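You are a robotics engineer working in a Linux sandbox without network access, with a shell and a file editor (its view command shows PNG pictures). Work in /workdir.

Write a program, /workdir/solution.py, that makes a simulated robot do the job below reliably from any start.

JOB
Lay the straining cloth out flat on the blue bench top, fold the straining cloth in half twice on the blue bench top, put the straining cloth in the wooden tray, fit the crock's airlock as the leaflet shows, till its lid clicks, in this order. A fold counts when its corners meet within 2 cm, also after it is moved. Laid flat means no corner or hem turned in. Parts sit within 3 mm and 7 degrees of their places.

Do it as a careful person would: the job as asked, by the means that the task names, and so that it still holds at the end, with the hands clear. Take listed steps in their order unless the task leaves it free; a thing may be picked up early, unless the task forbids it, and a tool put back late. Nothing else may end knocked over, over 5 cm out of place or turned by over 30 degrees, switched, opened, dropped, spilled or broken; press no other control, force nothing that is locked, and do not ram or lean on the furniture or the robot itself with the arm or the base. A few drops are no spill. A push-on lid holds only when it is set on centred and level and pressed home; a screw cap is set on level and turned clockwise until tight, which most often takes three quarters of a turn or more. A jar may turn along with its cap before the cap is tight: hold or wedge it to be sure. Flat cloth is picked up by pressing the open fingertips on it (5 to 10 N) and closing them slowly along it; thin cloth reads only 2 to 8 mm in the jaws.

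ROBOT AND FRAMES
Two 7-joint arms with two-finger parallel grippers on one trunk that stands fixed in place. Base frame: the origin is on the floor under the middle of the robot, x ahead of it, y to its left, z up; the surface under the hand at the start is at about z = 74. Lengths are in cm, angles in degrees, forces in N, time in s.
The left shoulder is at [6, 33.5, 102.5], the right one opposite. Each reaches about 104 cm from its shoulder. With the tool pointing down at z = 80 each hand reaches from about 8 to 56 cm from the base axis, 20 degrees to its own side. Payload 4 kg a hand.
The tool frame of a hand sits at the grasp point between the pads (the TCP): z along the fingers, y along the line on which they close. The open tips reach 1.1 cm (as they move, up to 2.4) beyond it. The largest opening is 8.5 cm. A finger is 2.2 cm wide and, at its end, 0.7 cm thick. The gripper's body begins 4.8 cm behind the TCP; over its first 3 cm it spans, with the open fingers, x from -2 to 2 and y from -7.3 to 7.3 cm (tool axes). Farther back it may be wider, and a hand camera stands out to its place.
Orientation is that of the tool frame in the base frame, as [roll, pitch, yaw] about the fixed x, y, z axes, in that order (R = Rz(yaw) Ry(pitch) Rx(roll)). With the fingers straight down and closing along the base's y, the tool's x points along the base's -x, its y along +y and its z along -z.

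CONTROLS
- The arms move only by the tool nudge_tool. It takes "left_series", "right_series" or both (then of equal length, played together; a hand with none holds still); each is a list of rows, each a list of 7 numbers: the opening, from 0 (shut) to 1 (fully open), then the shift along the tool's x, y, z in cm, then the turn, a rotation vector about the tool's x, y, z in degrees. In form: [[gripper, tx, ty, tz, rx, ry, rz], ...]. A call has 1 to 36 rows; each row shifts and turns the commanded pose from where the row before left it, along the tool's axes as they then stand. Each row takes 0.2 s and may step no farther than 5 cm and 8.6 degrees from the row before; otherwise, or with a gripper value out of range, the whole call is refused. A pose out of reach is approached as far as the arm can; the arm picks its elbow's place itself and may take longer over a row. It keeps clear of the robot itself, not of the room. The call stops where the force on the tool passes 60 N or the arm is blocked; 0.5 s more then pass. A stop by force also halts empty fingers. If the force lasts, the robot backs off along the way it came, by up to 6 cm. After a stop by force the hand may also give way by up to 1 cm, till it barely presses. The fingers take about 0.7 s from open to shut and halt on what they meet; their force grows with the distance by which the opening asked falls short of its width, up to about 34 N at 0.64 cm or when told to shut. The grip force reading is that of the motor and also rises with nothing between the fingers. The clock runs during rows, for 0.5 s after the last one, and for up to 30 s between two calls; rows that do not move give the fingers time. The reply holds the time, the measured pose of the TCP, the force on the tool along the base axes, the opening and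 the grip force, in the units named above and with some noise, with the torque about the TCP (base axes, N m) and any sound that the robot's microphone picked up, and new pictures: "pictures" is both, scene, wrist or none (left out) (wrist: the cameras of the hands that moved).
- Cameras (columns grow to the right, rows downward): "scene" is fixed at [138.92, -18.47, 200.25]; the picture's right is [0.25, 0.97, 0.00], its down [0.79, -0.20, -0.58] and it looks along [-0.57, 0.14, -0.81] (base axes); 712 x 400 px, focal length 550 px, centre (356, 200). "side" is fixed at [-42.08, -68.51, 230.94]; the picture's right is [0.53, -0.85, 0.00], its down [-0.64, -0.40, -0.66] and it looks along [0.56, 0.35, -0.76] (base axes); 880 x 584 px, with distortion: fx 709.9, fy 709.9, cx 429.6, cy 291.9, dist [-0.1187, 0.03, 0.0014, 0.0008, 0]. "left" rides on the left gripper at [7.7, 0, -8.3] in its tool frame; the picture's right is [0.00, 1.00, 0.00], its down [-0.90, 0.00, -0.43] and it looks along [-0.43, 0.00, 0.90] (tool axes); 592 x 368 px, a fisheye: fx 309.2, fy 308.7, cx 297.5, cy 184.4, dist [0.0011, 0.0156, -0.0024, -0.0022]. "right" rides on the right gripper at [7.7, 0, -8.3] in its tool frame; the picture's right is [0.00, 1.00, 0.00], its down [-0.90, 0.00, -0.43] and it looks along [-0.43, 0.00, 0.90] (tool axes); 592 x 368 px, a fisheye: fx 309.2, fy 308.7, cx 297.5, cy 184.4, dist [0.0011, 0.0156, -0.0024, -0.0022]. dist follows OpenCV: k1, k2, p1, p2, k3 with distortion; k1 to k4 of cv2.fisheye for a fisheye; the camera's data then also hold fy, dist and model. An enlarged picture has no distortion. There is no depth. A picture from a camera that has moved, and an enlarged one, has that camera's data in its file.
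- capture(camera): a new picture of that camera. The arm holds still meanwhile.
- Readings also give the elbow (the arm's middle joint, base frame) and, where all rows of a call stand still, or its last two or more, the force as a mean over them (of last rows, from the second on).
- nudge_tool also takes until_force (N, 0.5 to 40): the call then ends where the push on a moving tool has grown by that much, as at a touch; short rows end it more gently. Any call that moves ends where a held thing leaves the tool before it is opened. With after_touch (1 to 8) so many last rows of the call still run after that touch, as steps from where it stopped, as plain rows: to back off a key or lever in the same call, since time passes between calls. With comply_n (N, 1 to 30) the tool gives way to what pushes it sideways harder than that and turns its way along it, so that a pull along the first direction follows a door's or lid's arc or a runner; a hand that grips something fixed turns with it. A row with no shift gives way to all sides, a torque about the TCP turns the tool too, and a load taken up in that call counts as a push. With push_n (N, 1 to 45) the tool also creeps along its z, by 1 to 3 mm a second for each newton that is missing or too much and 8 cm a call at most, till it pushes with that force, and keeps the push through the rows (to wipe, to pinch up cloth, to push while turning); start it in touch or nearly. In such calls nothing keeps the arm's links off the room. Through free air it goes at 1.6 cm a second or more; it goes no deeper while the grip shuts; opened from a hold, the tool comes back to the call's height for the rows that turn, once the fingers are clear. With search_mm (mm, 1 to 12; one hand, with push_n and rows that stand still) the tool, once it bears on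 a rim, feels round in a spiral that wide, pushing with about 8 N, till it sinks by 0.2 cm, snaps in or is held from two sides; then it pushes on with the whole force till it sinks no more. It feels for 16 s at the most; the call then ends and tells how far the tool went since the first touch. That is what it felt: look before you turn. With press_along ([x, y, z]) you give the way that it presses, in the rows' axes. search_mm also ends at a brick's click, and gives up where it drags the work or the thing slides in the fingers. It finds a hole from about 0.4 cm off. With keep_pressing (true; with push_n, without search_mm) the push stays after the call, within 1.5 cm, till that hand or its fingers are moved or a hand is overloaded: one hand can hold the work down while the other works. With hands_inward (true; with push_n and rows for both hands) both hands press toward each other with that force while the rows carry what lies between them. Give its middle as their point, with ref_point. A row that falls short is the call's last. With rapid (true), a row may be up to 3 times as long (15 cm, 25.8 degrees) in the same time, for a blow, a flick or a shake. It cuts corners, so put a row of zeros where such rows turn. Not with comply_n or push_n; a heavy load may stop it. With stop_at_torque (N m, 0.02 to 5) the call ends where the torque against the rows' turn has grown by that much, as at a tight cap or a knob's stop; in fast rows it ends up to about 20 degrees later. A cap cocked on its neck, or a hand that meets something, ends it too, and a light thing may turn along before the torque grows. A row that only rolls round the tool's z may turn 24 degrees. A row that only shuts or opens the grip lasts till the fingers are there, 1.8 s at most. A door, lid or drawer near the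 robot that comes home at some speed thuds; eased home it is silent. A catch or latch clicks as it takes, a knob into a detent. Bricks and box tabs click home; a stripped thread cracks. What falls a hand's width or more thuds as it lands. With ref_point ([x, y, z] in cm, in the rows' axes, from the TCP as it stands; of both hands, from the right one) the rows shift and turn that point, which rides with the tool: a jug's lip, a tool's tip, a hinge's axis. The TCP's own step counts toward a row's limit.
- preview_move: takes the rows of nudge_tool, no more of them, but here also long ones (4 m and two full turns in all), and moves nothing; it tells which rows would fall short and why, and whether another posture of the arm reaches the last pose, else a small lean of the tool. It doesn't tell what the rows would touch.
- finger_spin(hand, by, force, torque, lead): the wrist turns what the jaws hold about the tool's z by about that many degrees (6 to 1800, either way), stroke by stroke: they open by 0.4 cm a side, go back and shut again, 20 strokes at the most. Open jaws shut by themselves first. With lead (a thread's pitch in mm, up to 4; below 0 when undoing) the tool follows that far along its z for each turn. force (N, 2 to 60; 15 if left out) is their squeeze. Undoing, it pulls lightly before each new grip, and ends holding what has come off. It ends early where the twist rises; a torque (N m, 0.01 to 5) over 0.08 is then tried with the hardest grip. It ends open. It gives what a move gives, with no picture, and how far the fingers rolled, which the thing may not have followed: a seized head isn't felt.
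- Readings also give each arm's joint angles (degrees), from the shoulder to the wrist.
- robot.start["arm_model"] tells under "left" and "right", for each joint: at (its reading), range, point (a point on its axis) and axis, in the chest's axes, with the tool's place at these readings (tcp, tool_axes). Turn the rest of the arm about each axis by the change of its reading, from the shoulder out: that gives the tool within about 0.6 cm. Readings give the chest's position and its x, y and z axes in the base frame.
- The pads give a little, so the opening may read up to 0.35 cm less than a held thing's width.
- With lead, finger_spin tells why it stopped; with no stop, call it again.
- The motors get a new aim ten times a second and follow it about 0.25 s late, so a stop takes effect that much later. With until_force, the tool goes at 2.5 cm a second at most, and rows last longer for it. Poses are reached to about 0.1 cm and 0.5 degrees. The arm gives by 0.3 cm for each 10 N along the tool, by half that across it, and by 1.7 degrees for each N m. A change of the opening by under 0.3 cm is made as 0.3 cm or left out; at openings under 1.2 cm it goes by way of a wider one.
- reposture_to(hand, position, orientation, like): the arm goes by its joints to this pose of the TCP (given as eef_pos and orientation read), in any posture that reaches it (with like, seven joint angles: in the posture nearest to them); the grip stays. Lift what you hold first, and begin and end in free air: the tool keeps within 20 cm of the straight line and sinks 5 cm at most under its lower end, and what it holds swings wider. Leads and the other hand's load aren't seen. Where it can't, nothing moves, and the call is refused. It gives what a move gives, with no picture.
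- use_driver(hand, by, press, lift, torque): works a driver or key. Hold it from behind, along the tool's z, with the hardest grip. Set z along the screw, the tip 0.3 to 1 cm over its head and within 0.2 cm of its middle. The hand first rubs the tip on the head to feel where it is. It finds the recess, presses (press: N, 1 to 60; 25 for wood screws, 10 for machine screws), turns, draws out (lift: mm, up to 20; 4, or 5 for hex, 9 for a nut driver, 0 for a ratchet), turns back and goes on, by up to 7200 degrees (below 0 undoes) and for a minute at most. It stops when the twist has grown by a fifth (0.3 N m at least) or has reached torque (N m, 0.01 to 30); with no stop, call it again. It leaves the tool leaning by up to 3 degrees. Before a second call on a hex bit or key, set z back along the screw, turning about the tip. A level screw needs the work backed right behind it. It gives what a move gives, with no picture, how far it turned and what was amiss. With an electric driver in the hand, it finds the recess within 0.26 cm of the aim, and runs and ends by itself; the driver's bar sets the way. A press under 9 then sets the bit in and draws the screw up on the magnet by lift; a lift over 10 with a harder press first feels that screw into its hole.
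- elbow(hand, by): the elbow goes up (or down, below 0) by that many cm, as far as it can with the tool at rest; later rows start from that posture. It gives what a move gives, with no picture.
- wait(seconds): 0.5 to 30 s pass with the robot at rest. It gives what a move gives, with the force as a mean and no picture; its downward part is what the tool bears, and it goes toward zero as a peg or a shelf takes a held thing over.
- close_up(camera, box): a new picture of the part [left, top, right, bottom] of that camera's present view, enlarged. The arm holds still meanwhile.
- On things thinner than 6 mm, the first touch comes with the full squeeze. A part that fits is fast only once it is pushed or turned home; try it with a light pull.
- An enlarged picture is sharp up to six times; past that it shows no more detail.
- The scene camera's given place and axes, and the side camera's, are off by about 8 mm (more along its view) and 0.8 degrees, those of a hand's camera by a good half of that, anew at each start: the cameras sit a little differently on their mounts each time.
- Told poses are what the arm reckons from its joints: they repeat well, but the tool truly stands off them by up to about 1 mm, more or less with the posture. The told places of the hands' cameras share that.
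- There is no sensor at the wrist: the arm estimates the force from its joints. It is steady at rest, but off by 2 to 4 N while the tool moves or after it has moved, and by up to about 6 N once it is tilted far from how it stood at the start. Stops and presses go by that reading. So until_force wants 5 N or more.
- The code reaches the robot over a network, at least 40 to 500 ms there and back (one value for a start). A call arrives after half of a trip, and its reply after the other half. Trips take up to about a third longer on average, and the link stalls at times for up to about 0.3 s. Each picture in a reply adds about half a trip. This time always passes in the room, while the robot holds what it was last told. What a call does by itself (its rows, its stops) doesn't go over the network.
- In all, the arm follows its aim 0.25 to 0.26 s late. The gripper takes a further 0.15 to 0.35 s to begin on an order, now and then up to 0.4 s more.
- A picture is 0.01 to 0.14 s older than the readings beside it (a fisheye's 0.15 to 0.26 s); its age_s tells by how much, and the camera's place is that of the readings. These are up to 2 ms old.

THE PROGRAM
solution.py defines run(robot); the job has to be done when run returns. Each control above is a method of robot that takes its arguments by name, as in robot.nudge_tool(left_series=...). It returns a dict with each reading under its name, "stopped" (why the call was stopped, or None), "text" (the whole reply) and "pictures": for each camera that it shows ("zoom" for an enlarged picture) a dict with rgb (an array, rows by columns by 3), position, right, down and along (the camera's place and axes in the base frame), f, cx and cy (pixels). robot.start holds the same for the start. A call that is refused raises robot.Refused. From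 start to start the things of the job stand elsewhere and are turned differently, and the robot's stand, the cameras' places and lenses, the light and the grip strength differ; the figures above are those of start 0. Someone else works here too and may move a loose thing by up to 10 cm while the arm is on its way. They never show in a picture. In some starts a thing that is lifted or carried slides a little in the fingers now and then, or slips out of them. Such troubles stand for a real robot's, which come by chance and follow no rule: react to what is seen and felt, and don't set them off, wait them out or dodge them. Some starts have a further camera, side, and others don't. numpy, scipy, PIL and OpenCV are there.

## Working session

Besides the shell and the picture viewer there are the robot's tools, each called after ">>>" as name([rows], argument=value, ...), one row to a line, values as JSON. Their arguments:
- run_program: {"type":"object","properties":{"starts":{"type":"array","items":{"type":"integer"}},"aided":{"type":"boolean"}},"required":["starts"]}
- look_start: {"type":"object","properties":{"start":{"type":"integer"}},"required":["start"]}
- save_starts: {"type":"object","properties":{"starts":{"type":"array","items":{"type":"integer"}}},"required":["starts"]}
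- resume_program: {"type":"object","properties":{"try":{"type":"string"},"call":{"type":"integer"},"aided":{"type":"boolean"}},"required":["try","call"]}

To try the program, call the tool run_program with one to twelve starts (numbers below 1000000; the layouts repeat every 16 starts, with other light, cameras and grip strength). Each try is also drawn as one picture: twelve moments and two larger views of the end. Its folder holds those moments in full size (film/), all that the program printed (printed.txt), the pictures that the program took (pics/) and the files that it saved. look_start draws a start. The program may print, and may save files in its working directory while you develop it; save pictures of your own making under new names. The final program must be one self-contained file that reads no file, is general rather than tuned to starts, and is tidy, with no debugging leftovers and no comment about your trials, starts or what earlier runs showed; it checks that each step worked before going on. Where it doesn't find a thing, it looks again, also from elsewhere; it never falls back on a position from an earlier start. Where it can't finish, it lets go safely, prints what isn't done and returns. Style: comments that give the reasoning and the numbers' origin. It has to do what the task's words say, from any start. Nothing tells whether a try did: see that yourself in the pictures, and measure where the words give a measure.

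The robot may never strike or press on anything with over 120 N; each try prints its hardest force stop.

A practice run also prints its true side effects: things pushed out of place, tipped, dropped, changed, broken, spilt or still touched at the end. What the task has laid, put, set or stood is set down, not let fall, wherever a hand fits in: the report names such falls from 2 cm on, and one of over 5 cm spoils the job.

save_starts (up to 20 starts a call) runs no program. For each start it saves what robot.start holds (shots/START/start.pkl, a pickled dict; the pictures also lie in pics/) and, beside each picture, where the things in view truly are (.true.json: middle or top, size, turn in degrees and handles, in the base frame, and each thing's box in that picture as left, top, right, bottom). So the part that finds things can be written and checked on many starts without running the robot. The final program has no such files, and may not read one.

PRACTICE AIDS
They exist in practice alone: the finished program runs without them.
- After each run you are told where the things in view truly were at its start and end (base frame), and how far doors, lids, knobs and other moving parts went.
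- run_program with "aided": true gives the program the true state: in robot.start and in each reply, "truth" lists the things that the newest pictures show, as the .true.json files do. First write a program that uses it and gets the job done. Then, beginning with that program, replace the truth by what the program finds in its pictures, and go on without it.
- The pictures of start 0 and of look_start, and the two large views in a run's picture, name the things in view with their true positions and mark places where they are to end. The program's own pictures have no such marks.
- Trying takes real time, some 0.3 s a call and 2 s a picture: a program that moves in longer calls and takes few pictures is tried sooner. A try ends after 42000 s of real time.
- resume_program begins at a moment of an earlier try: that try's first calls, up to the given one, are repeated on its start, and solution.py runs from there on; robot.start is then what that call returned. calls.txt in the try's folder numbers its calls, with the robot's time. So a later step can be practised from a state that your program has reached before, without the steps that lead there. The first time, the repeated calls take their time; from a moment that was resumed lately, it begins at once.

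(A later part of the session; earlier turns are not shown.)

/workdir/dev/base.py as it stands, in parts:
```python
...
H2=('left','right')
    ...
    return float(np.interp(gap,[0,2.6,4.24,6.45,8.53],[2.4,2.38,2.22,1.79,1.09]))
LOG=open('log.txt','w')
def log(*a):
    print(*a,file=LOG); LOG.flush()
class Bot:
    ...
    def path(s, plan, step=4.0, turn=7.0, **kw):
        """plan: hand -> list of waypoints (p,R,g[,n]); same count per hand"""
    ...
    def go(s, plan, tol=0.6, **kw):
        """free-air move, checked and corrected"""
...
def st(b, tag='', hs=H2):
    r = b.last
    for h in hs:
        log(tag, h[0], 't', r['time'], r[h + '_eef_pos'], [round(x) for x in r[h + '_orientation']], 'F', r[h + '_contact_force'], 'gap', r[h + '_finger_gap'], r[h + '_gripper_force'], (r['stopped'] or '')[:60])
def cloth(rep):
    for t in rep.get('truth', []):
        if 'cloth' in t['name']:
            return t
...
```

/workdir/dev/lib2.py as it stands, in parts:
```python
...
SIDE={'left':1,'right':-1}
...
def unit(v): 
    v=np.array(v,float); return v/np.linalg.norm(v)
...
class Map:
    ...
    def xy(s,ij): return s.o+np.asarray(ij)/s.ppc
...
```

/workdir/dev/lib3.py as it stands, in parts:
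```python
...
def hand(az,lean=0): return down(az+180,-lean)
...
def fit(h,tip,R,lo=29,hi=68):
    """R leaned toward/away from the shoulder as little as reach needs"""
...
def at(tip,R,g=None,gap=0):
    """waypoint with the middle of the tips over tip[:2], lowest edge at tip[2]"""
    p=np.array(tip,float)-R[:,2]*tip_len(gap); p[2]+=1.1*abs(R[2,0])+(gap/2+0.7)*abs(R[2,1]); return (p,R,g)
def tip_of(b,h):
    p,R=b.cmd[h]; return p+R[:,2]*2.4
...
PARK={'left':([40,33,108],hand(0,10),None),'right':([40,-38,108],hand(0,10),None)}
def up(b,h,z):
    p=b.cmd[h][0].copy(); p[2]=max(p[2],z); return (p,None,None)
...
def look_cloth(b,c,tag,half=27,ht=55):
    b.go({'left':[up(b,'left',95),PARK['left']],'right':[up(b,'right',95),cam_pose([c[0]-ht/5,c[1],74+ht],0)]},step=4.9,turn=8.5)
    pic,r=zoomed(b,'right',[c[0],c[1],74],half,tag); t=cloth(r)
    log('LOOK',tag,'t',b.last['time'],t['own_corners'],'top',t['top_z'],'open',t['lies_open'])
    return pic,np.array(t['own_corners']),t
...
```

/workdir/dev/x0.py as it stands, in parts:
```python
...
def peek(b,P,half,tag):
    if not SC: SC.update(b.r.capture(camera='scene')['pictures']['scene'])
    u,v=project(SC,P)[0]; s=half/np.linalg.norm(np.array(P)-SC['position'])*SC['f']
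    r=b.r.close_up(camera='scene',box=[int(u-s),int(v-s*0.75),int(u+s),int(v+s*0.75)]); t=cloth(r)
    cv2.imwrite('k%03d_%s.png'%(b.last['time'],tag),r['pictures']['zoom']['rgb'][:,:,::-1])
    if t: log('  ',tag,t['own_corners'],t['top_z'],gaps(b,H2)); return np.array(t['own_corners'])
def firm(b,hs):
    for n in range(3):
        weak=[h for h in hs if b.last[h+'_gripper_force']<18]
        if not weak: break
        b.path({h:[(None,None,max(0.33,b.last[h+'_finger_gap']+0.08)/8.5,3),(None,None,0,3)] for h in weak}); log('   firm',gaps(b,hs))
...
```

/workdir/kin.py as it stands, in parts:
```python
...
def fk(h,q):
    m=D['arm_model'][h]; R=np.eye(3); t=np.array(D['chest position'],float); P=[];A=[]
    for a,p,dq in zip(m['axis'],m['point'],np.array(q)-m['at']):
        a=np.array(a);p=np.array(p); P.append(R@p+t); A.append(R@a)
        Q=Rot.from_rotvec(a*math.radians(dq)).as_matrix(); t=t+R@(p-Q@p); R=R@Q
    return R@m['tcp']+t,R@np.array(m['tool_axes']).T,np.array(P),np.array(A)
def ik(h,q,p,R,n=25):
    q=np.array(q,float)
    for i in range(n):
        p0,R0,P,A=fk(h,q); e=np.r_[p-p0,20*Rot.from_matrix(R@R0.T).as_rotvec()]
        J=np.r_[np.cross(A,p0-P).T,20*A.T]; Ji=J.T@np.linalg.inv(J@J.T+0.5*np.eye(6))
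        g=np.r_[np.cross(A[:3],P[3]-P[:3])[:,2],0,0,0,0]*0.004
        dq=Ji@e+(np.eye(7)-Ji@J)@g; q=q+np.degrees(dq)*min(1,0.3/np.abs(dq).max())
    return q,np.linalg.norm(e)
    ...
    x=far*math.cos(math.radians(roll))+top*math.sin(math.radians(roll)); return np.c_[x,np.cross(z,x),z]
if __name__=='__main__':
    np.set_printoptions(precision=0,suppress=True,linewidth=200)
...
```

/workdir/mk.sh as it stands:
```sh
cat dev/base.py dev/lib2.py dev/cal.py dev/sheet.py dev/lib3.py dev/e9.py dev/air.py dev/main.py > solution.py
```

View /workdir/v/a.png

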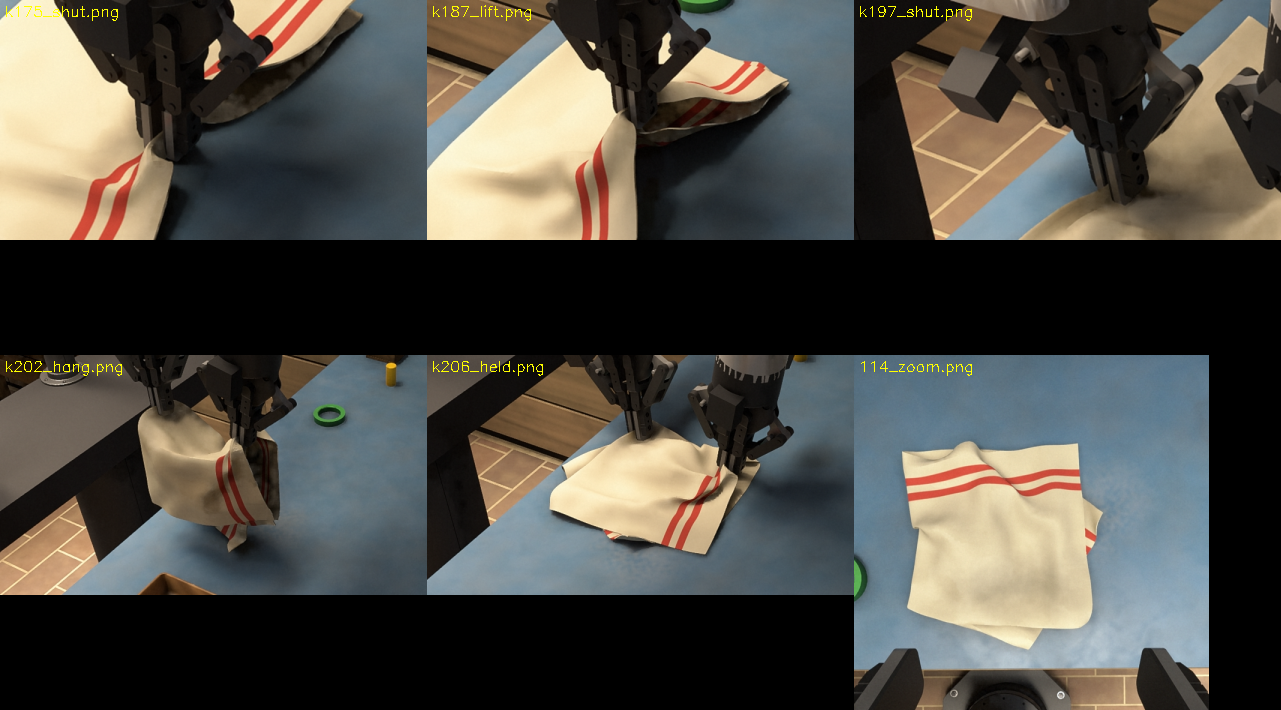

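```bash
cd /workdir; ls -la --time-style=full-iso runs/013_start3 | head -20; ls -la --time-style=full-iso solution.py
```

```text
total 4412
drwxr-xr-x  4 agent agent    4096 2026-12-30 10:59:19.576774173 +0000 .
drwxr-xr-x 55 agent agent    4096 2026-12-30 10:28:21.252857628 +0000 ..
-rw-r--r--  1 agent agent    1819 1970-01-01 00:00:00.000000000 +0000 calls.txt
drwxr-xr-x  2 agent agent    4096 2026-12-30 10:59:19.572774173 +0000 film
-rw-r--r--  1 agent agent 1632511 1970-01-01 00:00:00.000000000 +0000 film.png
-rw-r--r--  1 agent agent  338858 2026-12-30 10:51:06.248796328 +0000 k175_shut.png
-rw-r--r--  1 agent agent  344829 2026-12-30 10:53:23.976790143 +0000 k187_lift.png
-rw-r--r--  1 agent agent  360705 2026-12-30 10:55:17.652785038 +0000 k197_shut.png
-rw-r--r--  1 agent agent  359302 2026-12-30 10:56:38.312781415 +0000 k202_hang.png
-rw-r--r--  1 agent agent  358889 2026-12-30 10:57:47.356778315 +0000 k206_held.png
-rw-r--r--  1 agent agent     851 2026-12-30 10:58:26.771207585 +0000 log.txt
drwxr-xr-x  2 agent agent    4096 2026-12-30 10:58:26.751246162 +0000 pics
-rw-r--r--  1 agent agent       0 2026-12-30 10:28:21.937448068 +0000 printed.txt
-rw-r--r--  1 agent agent 1053560 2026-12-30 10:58:26.771207585 +0000 rec.pkl
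-rw-r--r--  1 agent agent   27375 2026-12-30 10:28:21.258750641 +0000 solution.py
-rw-r--r-- 1 agent agent 27375 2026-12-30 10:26:27.632862731 +0000 solution.py
```

```bash
cd /workdir; cat > dev/face.py <<'E'
def side(h,alpha,theta,roll=0):
    """fingers point alpha from +x toward the other hand, theta below level; roll 0: camera far side, -90: below, -180: near side"""
    s=-SIDE[h]; a=math.radians(alpha*s); t=math.radians(theta)
    z=np.array([math.cos(a)*math.cos(t),math.sin(a)*math.cos(t),-math.sin(t)]); far=s*np.array([math.sin(a),-math.cos(a),0]); top=np.array([math.cos(a)*math.sin(t),math.sin(a)*math.sin(t),math.cos(t)])
    x=far*math.cos(math.radians(roll))+top*math.sin(math.radians(roll)); return np.c_[x,np.cross(z,x),z]
def tipw(tip,R,g=None): return (np.array(tip,float)-2.4*R[:,2],R,g)
def lower(R): return -R[:,1]*np.sign(R[2,1])
def joints(b,tag,hs=H2): log('  J',tag,*[(h[0],np.round(b.last[h+'_joint angles']).astype(int).tolist()) for h in hs])
def carry_flat(b,pts,c0,c1,turn,push=4,az0=None):
    """press at pts and move rigidly: c0 -> c1, turned by turn"""
    def pose(h,k,z):
        Z=Rot.from_euler('z',turn*k,degrees=True).as_matrix(); xy=c0+(c1-c0)*k+Z[:2,:2]@(pts[h]-c0)
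        return at(np.r_[xy,z],fit(h,np.r_[xy,z],Z@hand(-turn/2 if az0 is None else az0,0)),0)
    b.go({h:[up(b,h,88),pose(h,0,88),pose(h,0,76.5)] for h in pts},step=4.9,turn=8.5); b.path({h:[pose(h,0,74.6)] for h in pts},step=1)
    pa=[float(x) for x in unit(np.mean([b.cmd[h][1].T@[0,0,-1] for h in pts],0))]; n=max(1,int(abs(turn)/10))
    b.path({h:[(None,None,None,5)]+[pose(h,k,74.6) for k in np.arange(1,n+1)/n]+[(None,None,None,1)] for h in pts},step=1.5,turn=5,push_n=push,press_along=pa); st(b,'slid',pts)
    b.path({h:[(b.cmd[h][0]+[0,0,1],None,None),(b.cmd[h][0]+[0,0,10],None,None)] for h in pts})
def face_ways(h,xy,alpha,theta):
    R=side(h,alpha,theta); o=np.array([0,SIDE[h],0]); tip=np.r_[xy,74.2]; far=np.array([max(48,xy[0]+6),xy[1]+SIDE[h]*4,90])
    return [tipw(far,side(h,90,60),1),tipw(far,R,1),tipw(tip+o*3+[-0.6,0,7],R,1),tipw(tip+o*3+[-0.6,0,-0.6],R,1)],[tipw(tip-o*1.2+[0,0,-0.6],R,1),tipw(tip-o*0.6+[0,0,-0.3],R,0.6),tipw(tip,R,0.35),(None,None,0.15),(None,None,0,3)]
def face_grasp(b,spots,alpha=80,theta=27):
    W={h:face_ways(h,xy,alpha,theta) for h,xy in spots.items()}
    ok=b.go({h:[up(b,h,92)]+W[h][0] for h in spots},step=4.5,turn=8,tol=0.4); joints(b,'pre',spots)
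    if not ok: return False
    b.path({h:W[h][1][:1]+[(None,None,None,1)] for h in spots},step=1.5); peek(b,np.r_[np.mean(list(spots.values()),0),75],16,'in')
    b.path({h:W[h][1][1:] for h in spots},step=1.5); st(b,'faced',spots); firm(b,spots); return True
ARC=[(-0.96,0.25),(-0.7,0.58),(-0.35,0.85),(0,0.97),(0.35,0.85),(0.7,0.55),(0.92,0.28),(1,0.13)]
def fold_ways(h,p0,p1,alpha=80,theta=27,end=52):
    c=(p0+p1)/2; r=(p1-p0)/2; n=len(ARC); w=[]
    for i,(u,v) in enumerate(ARC):
        k=(i+1)/n; w.append(tipw(np.r_[c+r*u,74.2+v*np.linalg.norm(r)],side(h,alpha+(180-2*alpha)*k,theta+(end-theta)*max(0,2*k-1),-180*min(1,k*1.1))))
    return w+[tipw(np.r_[p1,75.0],w[-1][1])]
def face_release(b,hs):
    plan={}
    for h in hs:
        p,R=b.cmd[h]; o=-unit(R[:,2]*[1,1,0]); q=p-lower(R)*1.0
        plan[h]=[(q,None,2.0/8.5,3),(None,None,None,2),(q+o*3+[0,0,0.4],None,None,4),(q+o*5+[0,0,3],None,None),(q+o*5+[0,0,12],None,None)]
    b.path(plan)
def upright(b):
    plan={}
    for h in H2:
        t=tip_of(b,h); plan[h]=[tipw([t[0],t[1]+SIDE[h]*3,92],side(h,90,65,-90)),tipw([t[0]-5,t[1]+SIDE[h]*8,96],side(h,90,80,0))]
    b.go(plan,step=4.5,turn=8.5); joints(b,'upright')
E
cat > dev/x2.py <<'E'
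def run(robot):
    b=Bot(robot); C=np.array(cloth(robot.start)['own_corners']); edge=38; y0=-17; OV=3.3
    c0=np.array([50,C[:,1].mean()]); b.go({h:[up(b,h,92)] for h in H2})
    carry_flat(b,{h:c0+[0,12*SIDE[h]] for h in H2},c0,np.array([edge-OV+17.2,y0]),90)
    pic,C,t=look_cloth(b,[edge+14,y0],'turned',24,44); K=np.array(t['corners']); log(t)
    near=C[C[:,0].argsort()[:2]].mean(0); far=C[C[:,0].argsort()[2:]].mean(0); lat=unit((far-near)[:2])@[[0,1],[-1,0]]
    spots={'left':np.array([edge-1.65,near[1]-3.0]),'right':np.array([edge-1.65,near[1]-19.1+3.0])}
    if not face_grasp(b,spots): return
    peek(b,[edge,y0,75],16,'grasped'); pull=np.array([-3,0]); u=unit((far-near)[:2])
    s=edge-1.65-near[0]; ends={h:spots[h]+pull+u*(34.4-2*s-0.3) for h in H2}; log('s',s,ends)
    b.go({h:[(b.cmd[h][0]+[0,0,0.7],None,None),(b.cmd[h][0]+np.r_[pull,0.7],None,None)] for h in H2},step=1.5); peek(b,[edge+14,y0,75],22,'pulled'); joints(b,'pulled')
    W={h:fold_ways(h,spots[h]+pull,ends[h]) for h in H2}
    b.go({h:W[h][:4] for h in H2},step=2.5); peek(b,[edge+14,y0,80],22,'half'); joints(b,'half')
    b.go({h:W[h][4:] for h in H2},step=2); peek(b,[edge+20,y0,76],18,'down'); joints(b,'down'); st(b,'down')
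    face_release(b,H2); peek(b,[edge+20,y0,76],18,'free'); upright(b)
    pic,C,t=look_cloth(b,[edge+20,y0],'fold2',16,32); log(t)
E
cat > chk.py <<'E'
import kin,sys
exec(open('dev/base.py').read().replace("open('log.txt','w')","None")+open('dev/lib2.py').read()+open('dev/lib3.py').read()+open('dev/face.py').read())
np.set_printoptions(precision=0,suppress=True,linewidth=200)
def follow(h,q,W):
    p0,R0=kin.fk(h,q)[:2]; lo=np.array(q,float); hi=lo.copy(); m6=999
    for p,R,g in [w[:3] for w in W]:
        p=p0 if p is None else p; R=R0 if R is None else R; rv=Rot.from_matrix(R@R0.T).as_rotvec(); n=int(max(np.linalg.norm(p-p0)/5,np.degrees(np.linalg.norm(rv))/10))+1
        for k in np.arange(1,n+1)/n:
            q,e=kin.ik(h,q,p0+(p-p0)*k,Rot.from_rotvec(rv*k).as_matrix()@R0,4); lo=np.minimum(lo,q); hi=np.maximum(hi,q)
        p0,R0=p,R
    return q,lo,hi
if __name__=='__main__':
  for edge,y0 in ((38,-17),(33,-17),(33,-24),(43,-17)):
    for h in H2:
        q,e=kin.ik(h,[0,20,0,90,0,70,0],*PARK[h][:2],60); xy=np.array([edge-1.65,y0+SIDE[h]*6.5]); A,B=face_ways(h,xy,80,27); p0=np.array([min(xy[0],33),xy[1]])
        q1,lo,hi=follow(h,q,A+B); q2,lo2,hi2=follow(h,q1,fold_ways(h,p0,p0+[31,0]))
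        print(edge,y0,h[0],'grasp',q1,'end',q2,'lo',np.minimum(lo,lo2),'hi',np.maximum(hi,hi2))
E
python3 chk.py
```

```text
38 -17 l grasp [ -2.  79. -40. 130.  31. -47. -37.] end [  24.   68.    9.   54.  126.  -63. -343.] lo [ -28.   -3.  -81.   54.  -69.  -64. -344.] hi [ 25.  96.  10. 137. 126.  69.  59.]
38 -17 r grasp [-39.  65.  -1. 126. -67.  57. 101.] end [  -4.   64.   14.   65.  -49.   76. -135.] lo [ -44.   -2.   -5.   65.  -69.   54. -135.] hi [ -3.  67.  16. 130.  -2.  84. 102.]
33 -17 l grasp [ 12.  76. -28. 138.  33. -66. -45.] end [  26.   66.   11.   59.  124.  -61. -340.] lo [ -28.   -3.  -82.   59.  -69.  -66. -341.] hi [ 26.  95.  12. 145. 124.  69.  59.]
33 -17 r grasp [-45.  67.  -1. 133. -66.  53. 110.] end [  -4.   63.   14.   69.  -49.   74. -133.] lo [ -49.   -2.   -5.   69.  -68.   49. -133.] hi [ -3.  69.  15. 134.  -2.  83. 111.]
33 -24 l grasp [ 29.  70. -22. 130.  27. -67. -60.] end [  31.   71.   12.   49.  124.  -61. -349.] lo [ -17.   -3.  -77.   49.  -52.  -67. -350.] hi [ 31.  85.  13. 138. 124.  69.  28.]
33 -24 r grasp [-53.  65.   1. 124. -51.  58.  98.] end [ -10.   64.   14.   65.  -46.   79. -131.] lo [ -55.   -2.   -1.   65.  -53.   55. -131.] hi [ -8.  66.  16. 125.  -2.  89.  99.]
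43 -17 l grasp [-14.  88. -55. 123.  17. -29. -15.] end [  17.   69.   -8.   53.  -36.   57. -170.] lo [ -28.   -3.  -80.   53.  -69.  -42. -171.] hi [ 19.  98.  -1. 135.  26.  69.  59.]
43 -17 r grasp [-34.  64.  -1. 119. -68.  61.  93.] end [  -4.   64.   14.   65.  -49.   76. -135.] lo [ -39.   -2.   -5.   65.  -69.   57. -135.] hi [ -3.  66.  16. 130.  -2.  84.  94.]
```

```bash
cd /workdir; ls; ls dev runs; wc -l dev/*.py; cat dev/base.py
```

```text
chk.py
dev
kin.py
log.txt
mk.sh
mock.py
mont.py
pics
runs
shots
show.py
solution.py
start0
sum7.py
t1.py
t2.py
t3.py
v
dev:
air.py
base.py
cal.py
e1.py
e2.py
e3.py
e4.py
e5.py
e6.py
e7.py
e8.py
e9.py
face.py
lib2.py
lib3.py
main.py
sheet.py
x0.py
x1.py
x2.py

runs:
002_start0
003_start2
004_start0
004_start12
004_start14
004_start3
004_start7
004_start9
005_start10
005_start12
005_start2
005_start8
006_start0
006_start1
006_start12
006_start14
006_start2
006_start3
006_start4
006_start5
006_start6
006_start7
006_start8
006_start9
007_start9
008_start10
009_start2
010_start12
011_start0
011_start1
011_start10
011_start11
011_start14
011_start2
011_start3
011_start4
011_start5
011_start6
011_start7
011_start8
012_start0
012_start1
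012_start11
012_start13
012_start14
012_start2
012_start3
012_start4
012_start5
012_start7
012_start8
012_start9
013_start3
  109 dev/air.py
  134 dev/base.py
   37 dev/cal.py
   23 dev/e1.py
   35 dev/e2.py
   14 dev/e3.py
   27 dev/e4.py
  110 dev/e5.py
   24 dev/e6.py
   33 dev/e7.py
  139 dev/e8.py
  119 dev/e9.py
   43 dev/face.py
  114 dev/lib2.py
  127 dev/lib3.py
    7 dev/main.py
   21 dev/sheet.py
   21 dev/x0.py
   13 dev/x1.py
   16 dev/x2.py
 1166 total
import math, pickle
import numpy as np
import cv2
from scipy.spatial.transform import Rotation as Rot
H2=('left','right')
def rot_of(rpy):
    return Rot.from_euler('xyz', rpy, degrees=True).as_matrix()
def down(yaw=0.0, tilt=0.0):
    return (Rot.from_euler('z', yaw, degrees=True) * Rot.from_euler('y', 180 - tilt, degrees=True)).as_matrix()
def tip_len(gap):
    return float(np.interp(gap,[0,2.6,4.24,6.45,8.53],[2.4,2.38,2.22,1.79,1.09]))
LOG=open('log.txt','w')
def log(*a):
    print(*a,file=LOG); LOG.flush()
class Bot:
    def __init__(s, robot):
        s.r = robot; s.last = robot.start
        s.g = {h: min(1, s.last[h + '_finger_gap'] / 8.5) for h in H2}
        for h in H2:
            if s.g[h]<0.1: s.g[h]=0
        s.cmd = {h: s.pose(h) for h in H2}
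    def pose(s, h):
        return np.array(s.last[h + '_eef_pos'], float), rot_of(s.last[h + '_orientation'])
    def path(s, plan, step=4.0, turn=7.0, **kw):
        """plan: hand -> list of waypoints (p,R,g[,n]); same count per hand"""
        rows = {h: [] for h in plan}
        for k in range(len(next(iter(plan.values())))):
            n = 1
            for h, w in plan.items():
                p0, R0 = s.cmd[h]; w=w[k]
                p = p0 if w[0] is None else np.array(w[0], float); R = R0 if w[1] is None else w[1]
                a = np.degrees(Rot.from_matrix(R0.T @ R).magnitude())
                n = max(n, math.ceil(np.linalg.norm(p - p0) / step), math.ceil(a / turn), w[3] if len(w)>3 else 1)
            for h, w in plan.items():
                p0, R0 = s.cmd[h]; w=w[k]
                p = p0 if w[0] is None else np.array(w[0], float); R = R0 if w[1] is None else w[1]
                g = s.g[h] if w[2] is None else w[2]
                rv = Rot.from_matrix(R0.T @ R).as_rotvec() / n; Rc = R0
                for i in range(n):
                    rows[h].append([float(g), *map(float, Rc.T @ (p - p0) / n), *map(float, np.degrees(rv))])
                    Rc = Rc @ Rot.from_rotvec(rv).as_matrix()
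                s.cmd[h] = (p, R); s.g[h] = g
        n = len(next(iter(rows.values())))
        pics = kw.pop('pictures', None)
        for i in range(0, n, 36):
            k2 = dict(kw)
            if pics and i + 36 >= n: k2['pictures'] = pics
            s.last = s.r.nudge_tool(**{h + '_series': r[i:i + 36] for h, r in rows.items()}, **k2)
            s.elb=max(getattr(s,'elb',0),s.last['left_elbow'][1])
            if s.last['stopped'] or 'out of reach' in s.last['text']: break
        if s.last['stopped'] or 'push_n' in kw:
            for h in plan:
                p, R = s.pose(h)
                f = np.array(s.last[h + '_contact_force'])
                s.cmd[h] = (p - 0.04 * R[:, 2] * (f @ R[:, 2]), s.cmd[h][1] if 'push_n' in kw or 'until_force' in kw else R)
        return s.last
    def go(s, plan, tol=0.6, **kw):
        """free-air move, checked and corrected"""
        want={}
        for h,w in plan.items():
            p,R=s.cmd[h]
            for q in w:
                p=p if q[0] is None else np.array(q[0],float); R=R if q[1] is None else q[1]
            want[h]=(p,R)
        s.path(plan,**kw)
        for k in range(3):
            off={}
            for h,(p,R) in want.items():
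                pm,Rm=s.pose(h); e=np.linalg.norm(pm-p); a=np.degrees(Rot.from_matrix(Rm.T@R).magnitude())
                if e>tol or a>1.5: off[h]=(e,a); s.cmd[h]=(pm,Rm)
            if not off: return True
            log('OFF',k,{h:np.round(v,2).tolist() for h,v in off.items()},s.last['stopped'],[l[:260] for l in s.last['text'].split('\n') if 'reach' in l],[s.last[h+'_joint angles'] for h in off])
            if k==2 or s.last['stopped']: return False
            if k==1 and max(v[0] for v in off.values())>1.5:
                for h in off:
                    p,R=want[h]; azi=ang(p-31*R[:,2]-shoulder(h))
                    if s.g[h]==0 and s.last[h+'_finger_gap']>0.06: continue
                    try:
                        s.last=s.r.reposture_to(hand=h,position=p.tolist(),orientation=Rot.from_matrix(R).as_euler('xyz',degrees=True).tolist(),like=[-SIDE[h]*azi,30,0,80,0,70,SIDE[h]*wrap(azi-az_of(R))]); s.cmd[h]=(p,R); log('REPOSTURE',s.last[h+'_joint angles'])
                    except s.r.Refused as e: log('REFUSED',str(e)[:200])
            s.path({h:[(*want[h],None)] for h in off})
    def move(s, h, p, R=None, g=None, **kw):
        return s.path({h: [(p, R, g)]}, **kw)
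def truth(rep):
    return {t['name'] + ('_top' if 'top' in t else ''): t for t in rep['truth']}
def st(b, tag='', hs=H2):
    r = b.last
    for h in hs:
        log(tag, h[0], 't', r['time'], r[h + '_eef_pos'], [round(x) for x in r[h + '_orientation']], 'F', r[h + '_contact_force'], 'gap', r[h + '_finger_gap'], r[h + '_gripper_force'], (r['stopped'] or '')[:60])
def cloth(rep):
    for t in rep.get('truth', []):
        if 'cloth' in t['name']:
            return t
def cl(b, tag=''):
    for cam in ('side','scene','right'):
        if cam not in b.r.start['pictures'] and cam=='side': continue
        c=cloth(b.r.capture(camera=cam))
        if c:
            log(tag, c['own_corners'], 'top', c['top_z'], 'open', c['lies_open']); return np.array(c['own_corners'])
def project(pic, P):
    P = np.atleast_2d(P) - pic['position']
    x, y, z = P @ pic['right'], P @ pic['down'], P @ pic['along']
    if pic.get('model') == 'fisheye':
        r = np.hypot(x, y) + 1e-9; t = np.arctan2(r, z); k = pic['dist']
        s = t * (1 + k[0]*t**2 + k[1]*t**4 + k[2]*t**6 + k[3]*t**8) / r
        return np.c_[pic['cx'] + pic['f']*x*s, pic['cy'] + pic['fy']*y*s]
    return np.c_[pic['cx'] + pic['f']*x/z, pic['cy'] + pic['f']*y/z]
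def hand_pic(b, h):
    p, R = b.pose(h); q = dict(f=309.2,fy=308.7,cx=297.5,cy=184.4,dist=[0,0.0156,0,0],model='fisheye')
    q['position'] = p + R @ [7.7,0,-8.3]; q['right'] = R @ [0,1,0]; q['down'] = R @ [-0.903,0,-0.43]; q['along'] = R @ [-0.43,0,0.903]
    return q
def zoom_at(b, h, P, half):
    q = hand_pic(b, h); u, v = project(q, P)[0]
    s = half / np.linalg.norm(np.array(P) - q['position']) * q['f']
    H, W = 368,592
    box = [int(max(0,u-s)), int(max(0,v-s)), int(min(W,u+s)), int(min(H,v+s))]
    return b.r.close_up(camera=h, box=box)
def tcp_for(xy, R, gap, z):
    """TCP such that the lowest tip edge is at (xy,z)"""
    tip = R[:,2]*tip_len(gap)
    lean = R[2,0]
    low = -R[:,0]*1.1*np.clip(lean/0.1,-1,1)
    return np.array([xy[0],xy[1],z]) - tip - low
def pinch(b, spots, gap=3.4, push=7, steps=(0.75,0.5,0.25,0), z0=82):
    """spots: hand->(xy,R)"""
    g=gap/8.5
    b.path({h:[(tcp_for(xy,R,gap,z0),R,g),(tcp_for(xy,R,gap,74.6),R,g)] for h,(xy,R) in spots.items()}, step=3)
    b.path({h:[(None,None,g,6)] for h in spots}, push_n=push, press_along=[float(x) for x in next(iter(spots.values()))[1].T@[0,0,-1]]); st(b,'push',spots)
    b.path({h:[(None,None,g*k) for k in steps]+[(None,None,0,2)] for h in spots}, push_n=push, press_along=[float(x) for x in next(iter(spots.values()))[1].T@[0,0,-1]]); st(b,'shut',spots)
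def ortho(pic, x0, x1, y0, y1, z=74.1, ppc=10):
    xs=np.arange(x0,x1,1/ppc); ys=np.arange(y0,y1,1/ppc)
    X,Y=np.meshgrid(xs,ys,indexing='ij')
    uv=project(pic,np.c_[X.ravel(),Y.ravel(),np.full(X.size,z)]).reshape(*X.shape,2).astype(np.float32)
    return cv2.remap(pic['rgb'],uv[...,0],uv[...,1],cv2.INTER_LINEAR,borderMode=cv2.BORDER_CONSTANT)
```

```bash
cd /workdir; cat dev/face.py dev/x0.py dev/x2.py chk.py kin.py
```

```text
def side(h,alpha,theta,roll=0):
    """fingers point alpha from +x toward the other hand, theta below level; roll 0: camera far side, -90: below, -180: near side"""
    s=-SIDE[h]; a=math.radians(alpha*s); t=math.radians(theta)
    z=np.array([math.cos(a)*math.cos(t),math.sin(a)*math.cos(t),-math.sin(t)]); far=s*np.array([math.sin(a),-math.cos(a),0]); top=np.array([math.cos(a)*math.sin(t),math.sin(a)*math.sin(t),math.cos(t)])
    x=far*math.cos(math.radians(roll))+top*math.sin(math.radians(roll)); return np.c_[x,np.cross(z,x),z]
def tipw(tip,R,g=None): return (np.array(tip,float)-2.4*R[:,2],R,g)
def lower(R): return -R[:,1]*np.sign(R[2,1])
def joints(b,tag,hs=H2): log('  J',tag,*[(h[0],np.round(b.last[h+'_joint angles']).astype(int).tolist()) for h in hs])
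def carry_flat(b,pts,c0,c1,turn,push=4,az0=None):
    """press at pts and move rigidly: c0 -> c1, turned by turn"""
    def pose(h,k,z):
        Z=Rot.from_euler('z',turn*k,degrees=True).as_matrix(); xy=c0+(c1-c0)*k+Z[:2,:2]@(pts[h]-c0)
        return at(np.r_[xy,z],fit(h,np.r_[xy,z],Z@hand(-turn/2 if az0 is None else az0,0)),0)
    b.go({h:[up(b,h,88),pose(h,0,88),pose(h,0,76.5)] for h in pts},step=4.9,turn=8.5); b.path({h:[pose(h,0,74.6)] for h in pts},step=1)
    pa=[float(x) for x in unit(np.mean([b.cmd[h][1].T@[0,0,-1] for h in pts],0))]; n=max(1,int(abs(turn)/10))
    b.path({h:[(None,None,None,5)]+[pose(h,k,74.6) for k in np.arange(1,n+1)/n]+[(None,None,None,1)] for h in pts},step=1.5,turn=5,push_n=push,press_along=pa); st(b,'slid',pts)
    b.path({h:[(b.cmd[h][0]+[0,0,1],None,None),(b.cmd[h][0]+[0,0,10],None,None)] for h in pts})
def face_ways(h,xy,alpha,theta):
    R=side(h,alpha,theta); o=np.array([0,SIDE[h],0]); tip=np.r_[xy,74.2]; far=np.array([max(48,xy[0]+6),xy[1]+SIDE[h]*4,90])
    return [tipw(far,side(h,90,60),1),tipw(far,R,1),tipw(tip+o*3+[-0.6,0,7],R,1),tipw(tip+o*3+[-0.6,0,-0.6],R,1)],[tipw(tip-o*1.2+[0,0,-0.6],R,1),tipw(tip-o*0.6+[0,0,-0.3],R,0.6),tipw(tip,R,0.35),(None,None,0.15),(None,None,0,3)]
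def face_grasp(b,spots,alpha=80,theta=27):
    W={h:face_ways(h,xy,alpha,theta) for h,xy in spots.items()}
    ok=b.go({h:[up(b,h,92)]+W[h][0] for h in spots},step=4.5,turn=8,tol=0.4); joints(b,'pre',spots)
    if not ok: return False
    b.path({h:W[h][1][:1]+[(None,None,None,1)] for h in spots},step=1.5); peek(b,np.r_[np.mean(list(spots.values()),0),75],16,'in')
    b.path({h:W[h][1][1:] for h in spots},step=1.5); st(b,'faced',spots); firm(b,spots); return True
ARC=[(-0.96,0.25),(-0.7,0.58),(-0.35,0.85),(0,0.97),(0.35,0.85),(0.7,0.55),(0.92,0.28),(1,0.13)]
def fold_ways(h,p0,p1,alpha=80,theta=27,end=52):
    c=(p0+p1)/2; r=(p1-p0)/2; n=len(ARC); w=[]
    for i,(u,v) in enumerate(ARC):
        k=(i+1)/n; w.append(tipw(np.r_[c+r*u,74.2+v*np.linalg.norm(r)],side(h,alpha+(180-2*alpha)*k,theta+(end-theta)*max(0,2*k-1),-180*min(1,k*1.1))))
    return w+[tipw(np.r_[p1,75.0],w[-1][1])]
def face_release(b,hs):
    plan={}
    for h in hs:
        p,R=b.cmd[h]; o=-unit(R[:,2]*[1,1,0]); q=p-lower(R)*1.0
        plan[h]=[(q,None,2.0/8.5,3),(None,None,None,2),(q+o*3+[0,0,0.4],None,None,4),(q+o*5+[0,0,3],None,None),(q+o*5+[0,0,12],None,None)]
    b.path(plan)
def upright(b):
    plan={}
    for h in H2:
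        t=tip_of(b,h); plan[h]=[tipw([t[0],t[1]+SIDE[h]*3,92],side(h,90,65,-90)),tipw([t[0]-5,t[1]+SIDE[h]*8,96],side(h,90,80,0))]
    b.go(plan,step=4.5,turn=8.5); joints(b,'upright')
SC={}
def peek(b,P,half,tag):
    if not SC: SC.update(b.r.capture(camera='scene')['pictures']['scene'])
    u,v=project(SC,P)[0]; s=half/np.linalg.norm(np.array(P)-SC['position'])*SC['f']
    r=b.r.close_up(camera='scene',box=[int(u-s),int(v-s*0.75),int(u+s),int(v+s*0.75)]); t=cloth(r)
    cv2.imwrite('k%03d_%s.png'%(b.last['time'],tag),r['pictures']['zoom']['rgb'][:,:,::-1])
    if t: log('  ',tag,t['own_corners'],t['top_z'],gaps(b,H2)); return np.array(t['own_corners'])
def firm(b,hs):
    for n in range(3):
        weak=[h for h in hs if b.last[h+'_gripper_force']<18]
        if not weak: break
        b.path({h:[(None,None,max(0.33,b.last[h+'_finger_gap']+0.08)/8.5,3),(None,None,0,3)] for h in weak}); log('   firm',gaps(b,hs))
def edge_pinch(b,h,P,inw,az,bite,out,thick,push=8,look=True):
    gap=bite+out; g=gap/8.5; xy=P+inw*(bite-out)/2; R=Rot.from_rotvec(np.cross([0,0,1],np.r_[inw,0])*-thick/(gap+0.7)*-1).as_matrix()@hand(az,0)
    s=np.sign(R[:2,1]@inw)
    if R[2,1]*s<0: R=Rot.from_rotvec(np.cross([0,0,1],np.r_[inw,0])*-thick/(gap+0.7)).as_matrix()@hand(az,0)
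    b.go({h:[up(b,h,88),(tcp_for(xy,R,gap,88),R,g),(tcp_for(xy,R,gap,76.5),R,g)]},step=4.9,turn=8.5)
    b.path({h:[(tcp_for(xy,R,gap,74.3+thick),R,g)]},step=1.1)
    stroke(b,[h],gap,0,{h:inw*gap/2},push,int(gap*2)); log('EDGE',gaps(b,[h]),b.last[h+'_eef_pos'],b.last[h+'_contact_force'],b.last['time'])
    if look: peek(b,np.r_[P,76],9,'shut')
    b.path({h:[(b.cmd[h][0]+[0,0,0.3],None,None)]}); firm(b,[h])
def run(robot):
    b=Bot(robot); C=np.array(cloth(robot.start)['own_corners']); edge=38; y0=-17; OV=3.3
    c0=np.array([50,C[:,1].mean()]); b.go({h:[up(b,h,92)] for h in H2})
    carry_flat(b,{h:c0+[0,12*SIDE[h]] for h in H2},c0,np.array([edge-OV+17.2,y0]),90)
    pic,C,t=look_cloth(b,[edge+14,y0],'turned',24,44); K=np.array(t['corners']); log(t)
    near=C[C[:,0].argsort()[:2]].mean(0); far=C[C[:,0].argsort()[2:]].mean(0); lat=unit((far-near)[:2])@[[0,1],[-1,0]]
    spots={'left':np.array([edge-1.65,near[1]-3.0]),'right':np.array([edge-1.65,near[1]-19.1+3.0])}
    if not face_grasp(b,spots): return
    peek(b,[edge,y0,75],16,'grasped'); pull=np.array([-3,0]); u=unit((far-near)[:2])
    s=edge-1.65-near[0]; ends={h:spots[h]+pull+u*(34.4-2*s-0.3) for h in H2}; log('s',s,ends)
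    b.go({h:[(b.cmd[h][0]+[0,0,0.7],None,None),(b.cmd[h][0]+np.r_[pull,0.7],None,None)] for h in H2},step=1.5); peek(b,[edge+14,y0,75],22,'pulled'); joints(b,'pulled')
    W={h:fold_ways(h,spots[h]+pull,ends[h]) for h in H2}
    b.go({h:W[h][:4] for h in H2},step=2.5); peek(b,[edge+14,y0,80],22,'half'); joints(b,'half')
    b.go({h:W[h][4:] for h in H2},step=2); peek(b,[edge+20,y0,76],18,'down'); joints(b,'down'); st(b,'down')
    face_release(b,H2); peek(b,[edge+20,y0,76],18,'free'); upright(b)
    pic,C,t=look_cloth(b,[edge+20,y0],'fold2',16,32); log(t)
import kin,sys
exec(open('dev/base.py').read().replace("open('log.txt','w')","None")+open('dev/lib2.py').read()+open('dev/lib3.py').read()+open('dev/face.py').read())
np.set_printoptions(precision=0,suppress=True,linewidth=200)
def follow(h,q,W):
    p0,R0=kin.fk(h,q)[:2]; lo=np.array(q,float); hi=lo.copy(); m6=999
    for p,R,g in [w[:3] for w in W]:
        p=p0 if p is None else p; R=R0 if R is None else R; rv=Rot.from_matrix(R@R0.T).as_rotvec(); n=int(max(np.linalg.norm(p-p0)/5,np.degrees(np.linalg.norm(rv))/10))+1
        for k in np.arange(1,n+1)/n:
            q,e=kin.ik(h,q,p0+(p-p0)*k,Rot.from_rotvec(rv*k).as_matrix()@R0,4); lo=np.minimum(lo,q); hi=np.maximum(hi,q)
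        p0,R0=p,R
    return q,lo,hi
if __name__=='__main__':
  for edge,y0 in ((38,-17),(33,-17),(33,-24),(43,-17)):
    for h in H2:
        q,e=kin.ik(h,[0,20,0,90,0,70,0],*PARK[h][:2],60); xy=np.array([edge-1.65,y0+SIDE[h]*6.5]); A,B=face_ways(h,xy,80,27); p0=np.array([min(xy[0],33),xy[1]])
        q1,lo,hi=follow(h,q,A+B); q2,lo2,hi2=follow(h,q1,fold_ways(h,p0,p0+[31,0]))
        print(edge,y0,h[0],'grasp',q1,'end',q2,'lo',np.minimum(lo,lo2),'hi',np.maximum(hi,hi2))
import pickle,numpy as np,math
from scipy.spatial.transform import Rotation as Rot
D=pickle.load(open('/workdir/shots/0/start.pkl','rb'))
def fk(h,q):
    m=D['arm_model'][h]; R=np.eye(3); t=np.array(D['chest position'],float); P=[];A=[]
    for a,p,dq in zip(m['axis'],m['point'],np.array(q)-m['at']):
        a=np.array(a);p=np.array(p); P.append(R@p+t); A.append(R@a)
        Q=Rot.from_rotvec(a*math.radians(dq)).as_matrix(); t=t+R@(p-Q@p); R=R@Q
    return R@m['tcp']+t,R@np.array(m['tool_axes']).T,np.array(P),np.array(A)
def ik(h,q,p,R,n=25):
    q=np.array(q,float)
    for i in range(n):
        p0,R0,P,A=fk(h,q); e=np.r_[p-p0,20*Rot.from_matrix(R@R0.T).as_rotvec()]
        J=np.r_[np.cross(A,p0-P).T,20*A.T]; Ji=J.T@np.linalg.inv(J@J.T+0.5*np.eye(6))
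        g=np.r_[np.cross(A[:3],P[3]-P[:3])[:,2],0,0,0,0]*0.004
        dq=Ji@e+(np.eye(7)-Ji@J)@g; q=q+np.degrees(dq)*min(1,0.3/np.abs(dq).max())
    return q,np.linalg.norm(e)
def side(h,alpha,theta,roll):
    """fingers point alpha from +x toward the other hand, theta below level; roll 0: camera far side, 90: on top, 180: near side"""
    s=1 if h=='right' else -1; a=math.radians(alpha*s); t=math.radians(theta)
    z=np.array([math.cos(a)*math.cos(t),math.sin(a)*math.cos(t),-math.sin(t)]); far=s*np.array([math.sin(a),-math.cos(a),0]); top=np.array([math.cos(a)*math.sin(t),math.sin(a)*math.sin(t),math.cos(t)])
    x=far*math.cos(math.radians(roll))+top*math.sin(math.radians(roll)); return np.c_[x,np.cross(z,x),z]
if __name__=='__main__':
    np.set_printoptions(precision=0,suppress=True,linewidth=200)
    import json
    c=json.load(open('start0/pics/000_side.json'))
    import cv2
    def ray(u,v,z):
        n=cv2.undistortPoints(np.array([[[u,v]]],float),np.array([[709.9,0,429.6],[0,709.9,291.9],[0,0,1]]),np.array([-0.1187,0.03,0.0014,0.0008,0]))[0,0]
        d=np.array(c['right'])*n[0]+np.array(c['down'])*n[1]+np.array(c['along']); o=np.array(c['position']); return o+d*(z-o[2])/d[2]
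    for uv in ((268,515),(128,428),(487,541),(190,392),(410,555)): print(uv,ray(*uv,74))
    for h in ('left','right'):
      sg=1 if h=='left' else -1
      for edge in (33,43):
        for y0 in (-10,-20):
          for al,th in ((70,15),(70,30),(55,30)):
            for r0,r1 in ((180,0),(0,-180)):
                q=[0,20,0,90,0,70,0]; q,e=ik(h,q,np.array([45,sg*25,100.]),side(h,90,90,0),60)
                p=np.array([edge-2,y0+sg*9,75.])
                for k in np.linspace(0,1,8): q,e=ik(h,q,np.array([45,sg*25,100.])*(1-k)+p*k,side(h,90+(al-90)*k,90+(th-90)*k,r0*k),8)
                q1,e1=ik(h,q,p,side(h,al,th,r0),30); P=fk(h,q1)[2]; q=q1
                for k in np.linspace(0,1,10): q,e=ik(h,q,p+[25*k,0,15*math.sin(math.pi*k)],side(h,al+(90-al)*k,th+(50-th)*k,r0+(r1-r0)*k),8)
                print(h[0],edge,y0,al,th,r0,q1,'wrist',P[5],'elbow',P[3],'->',q)
```

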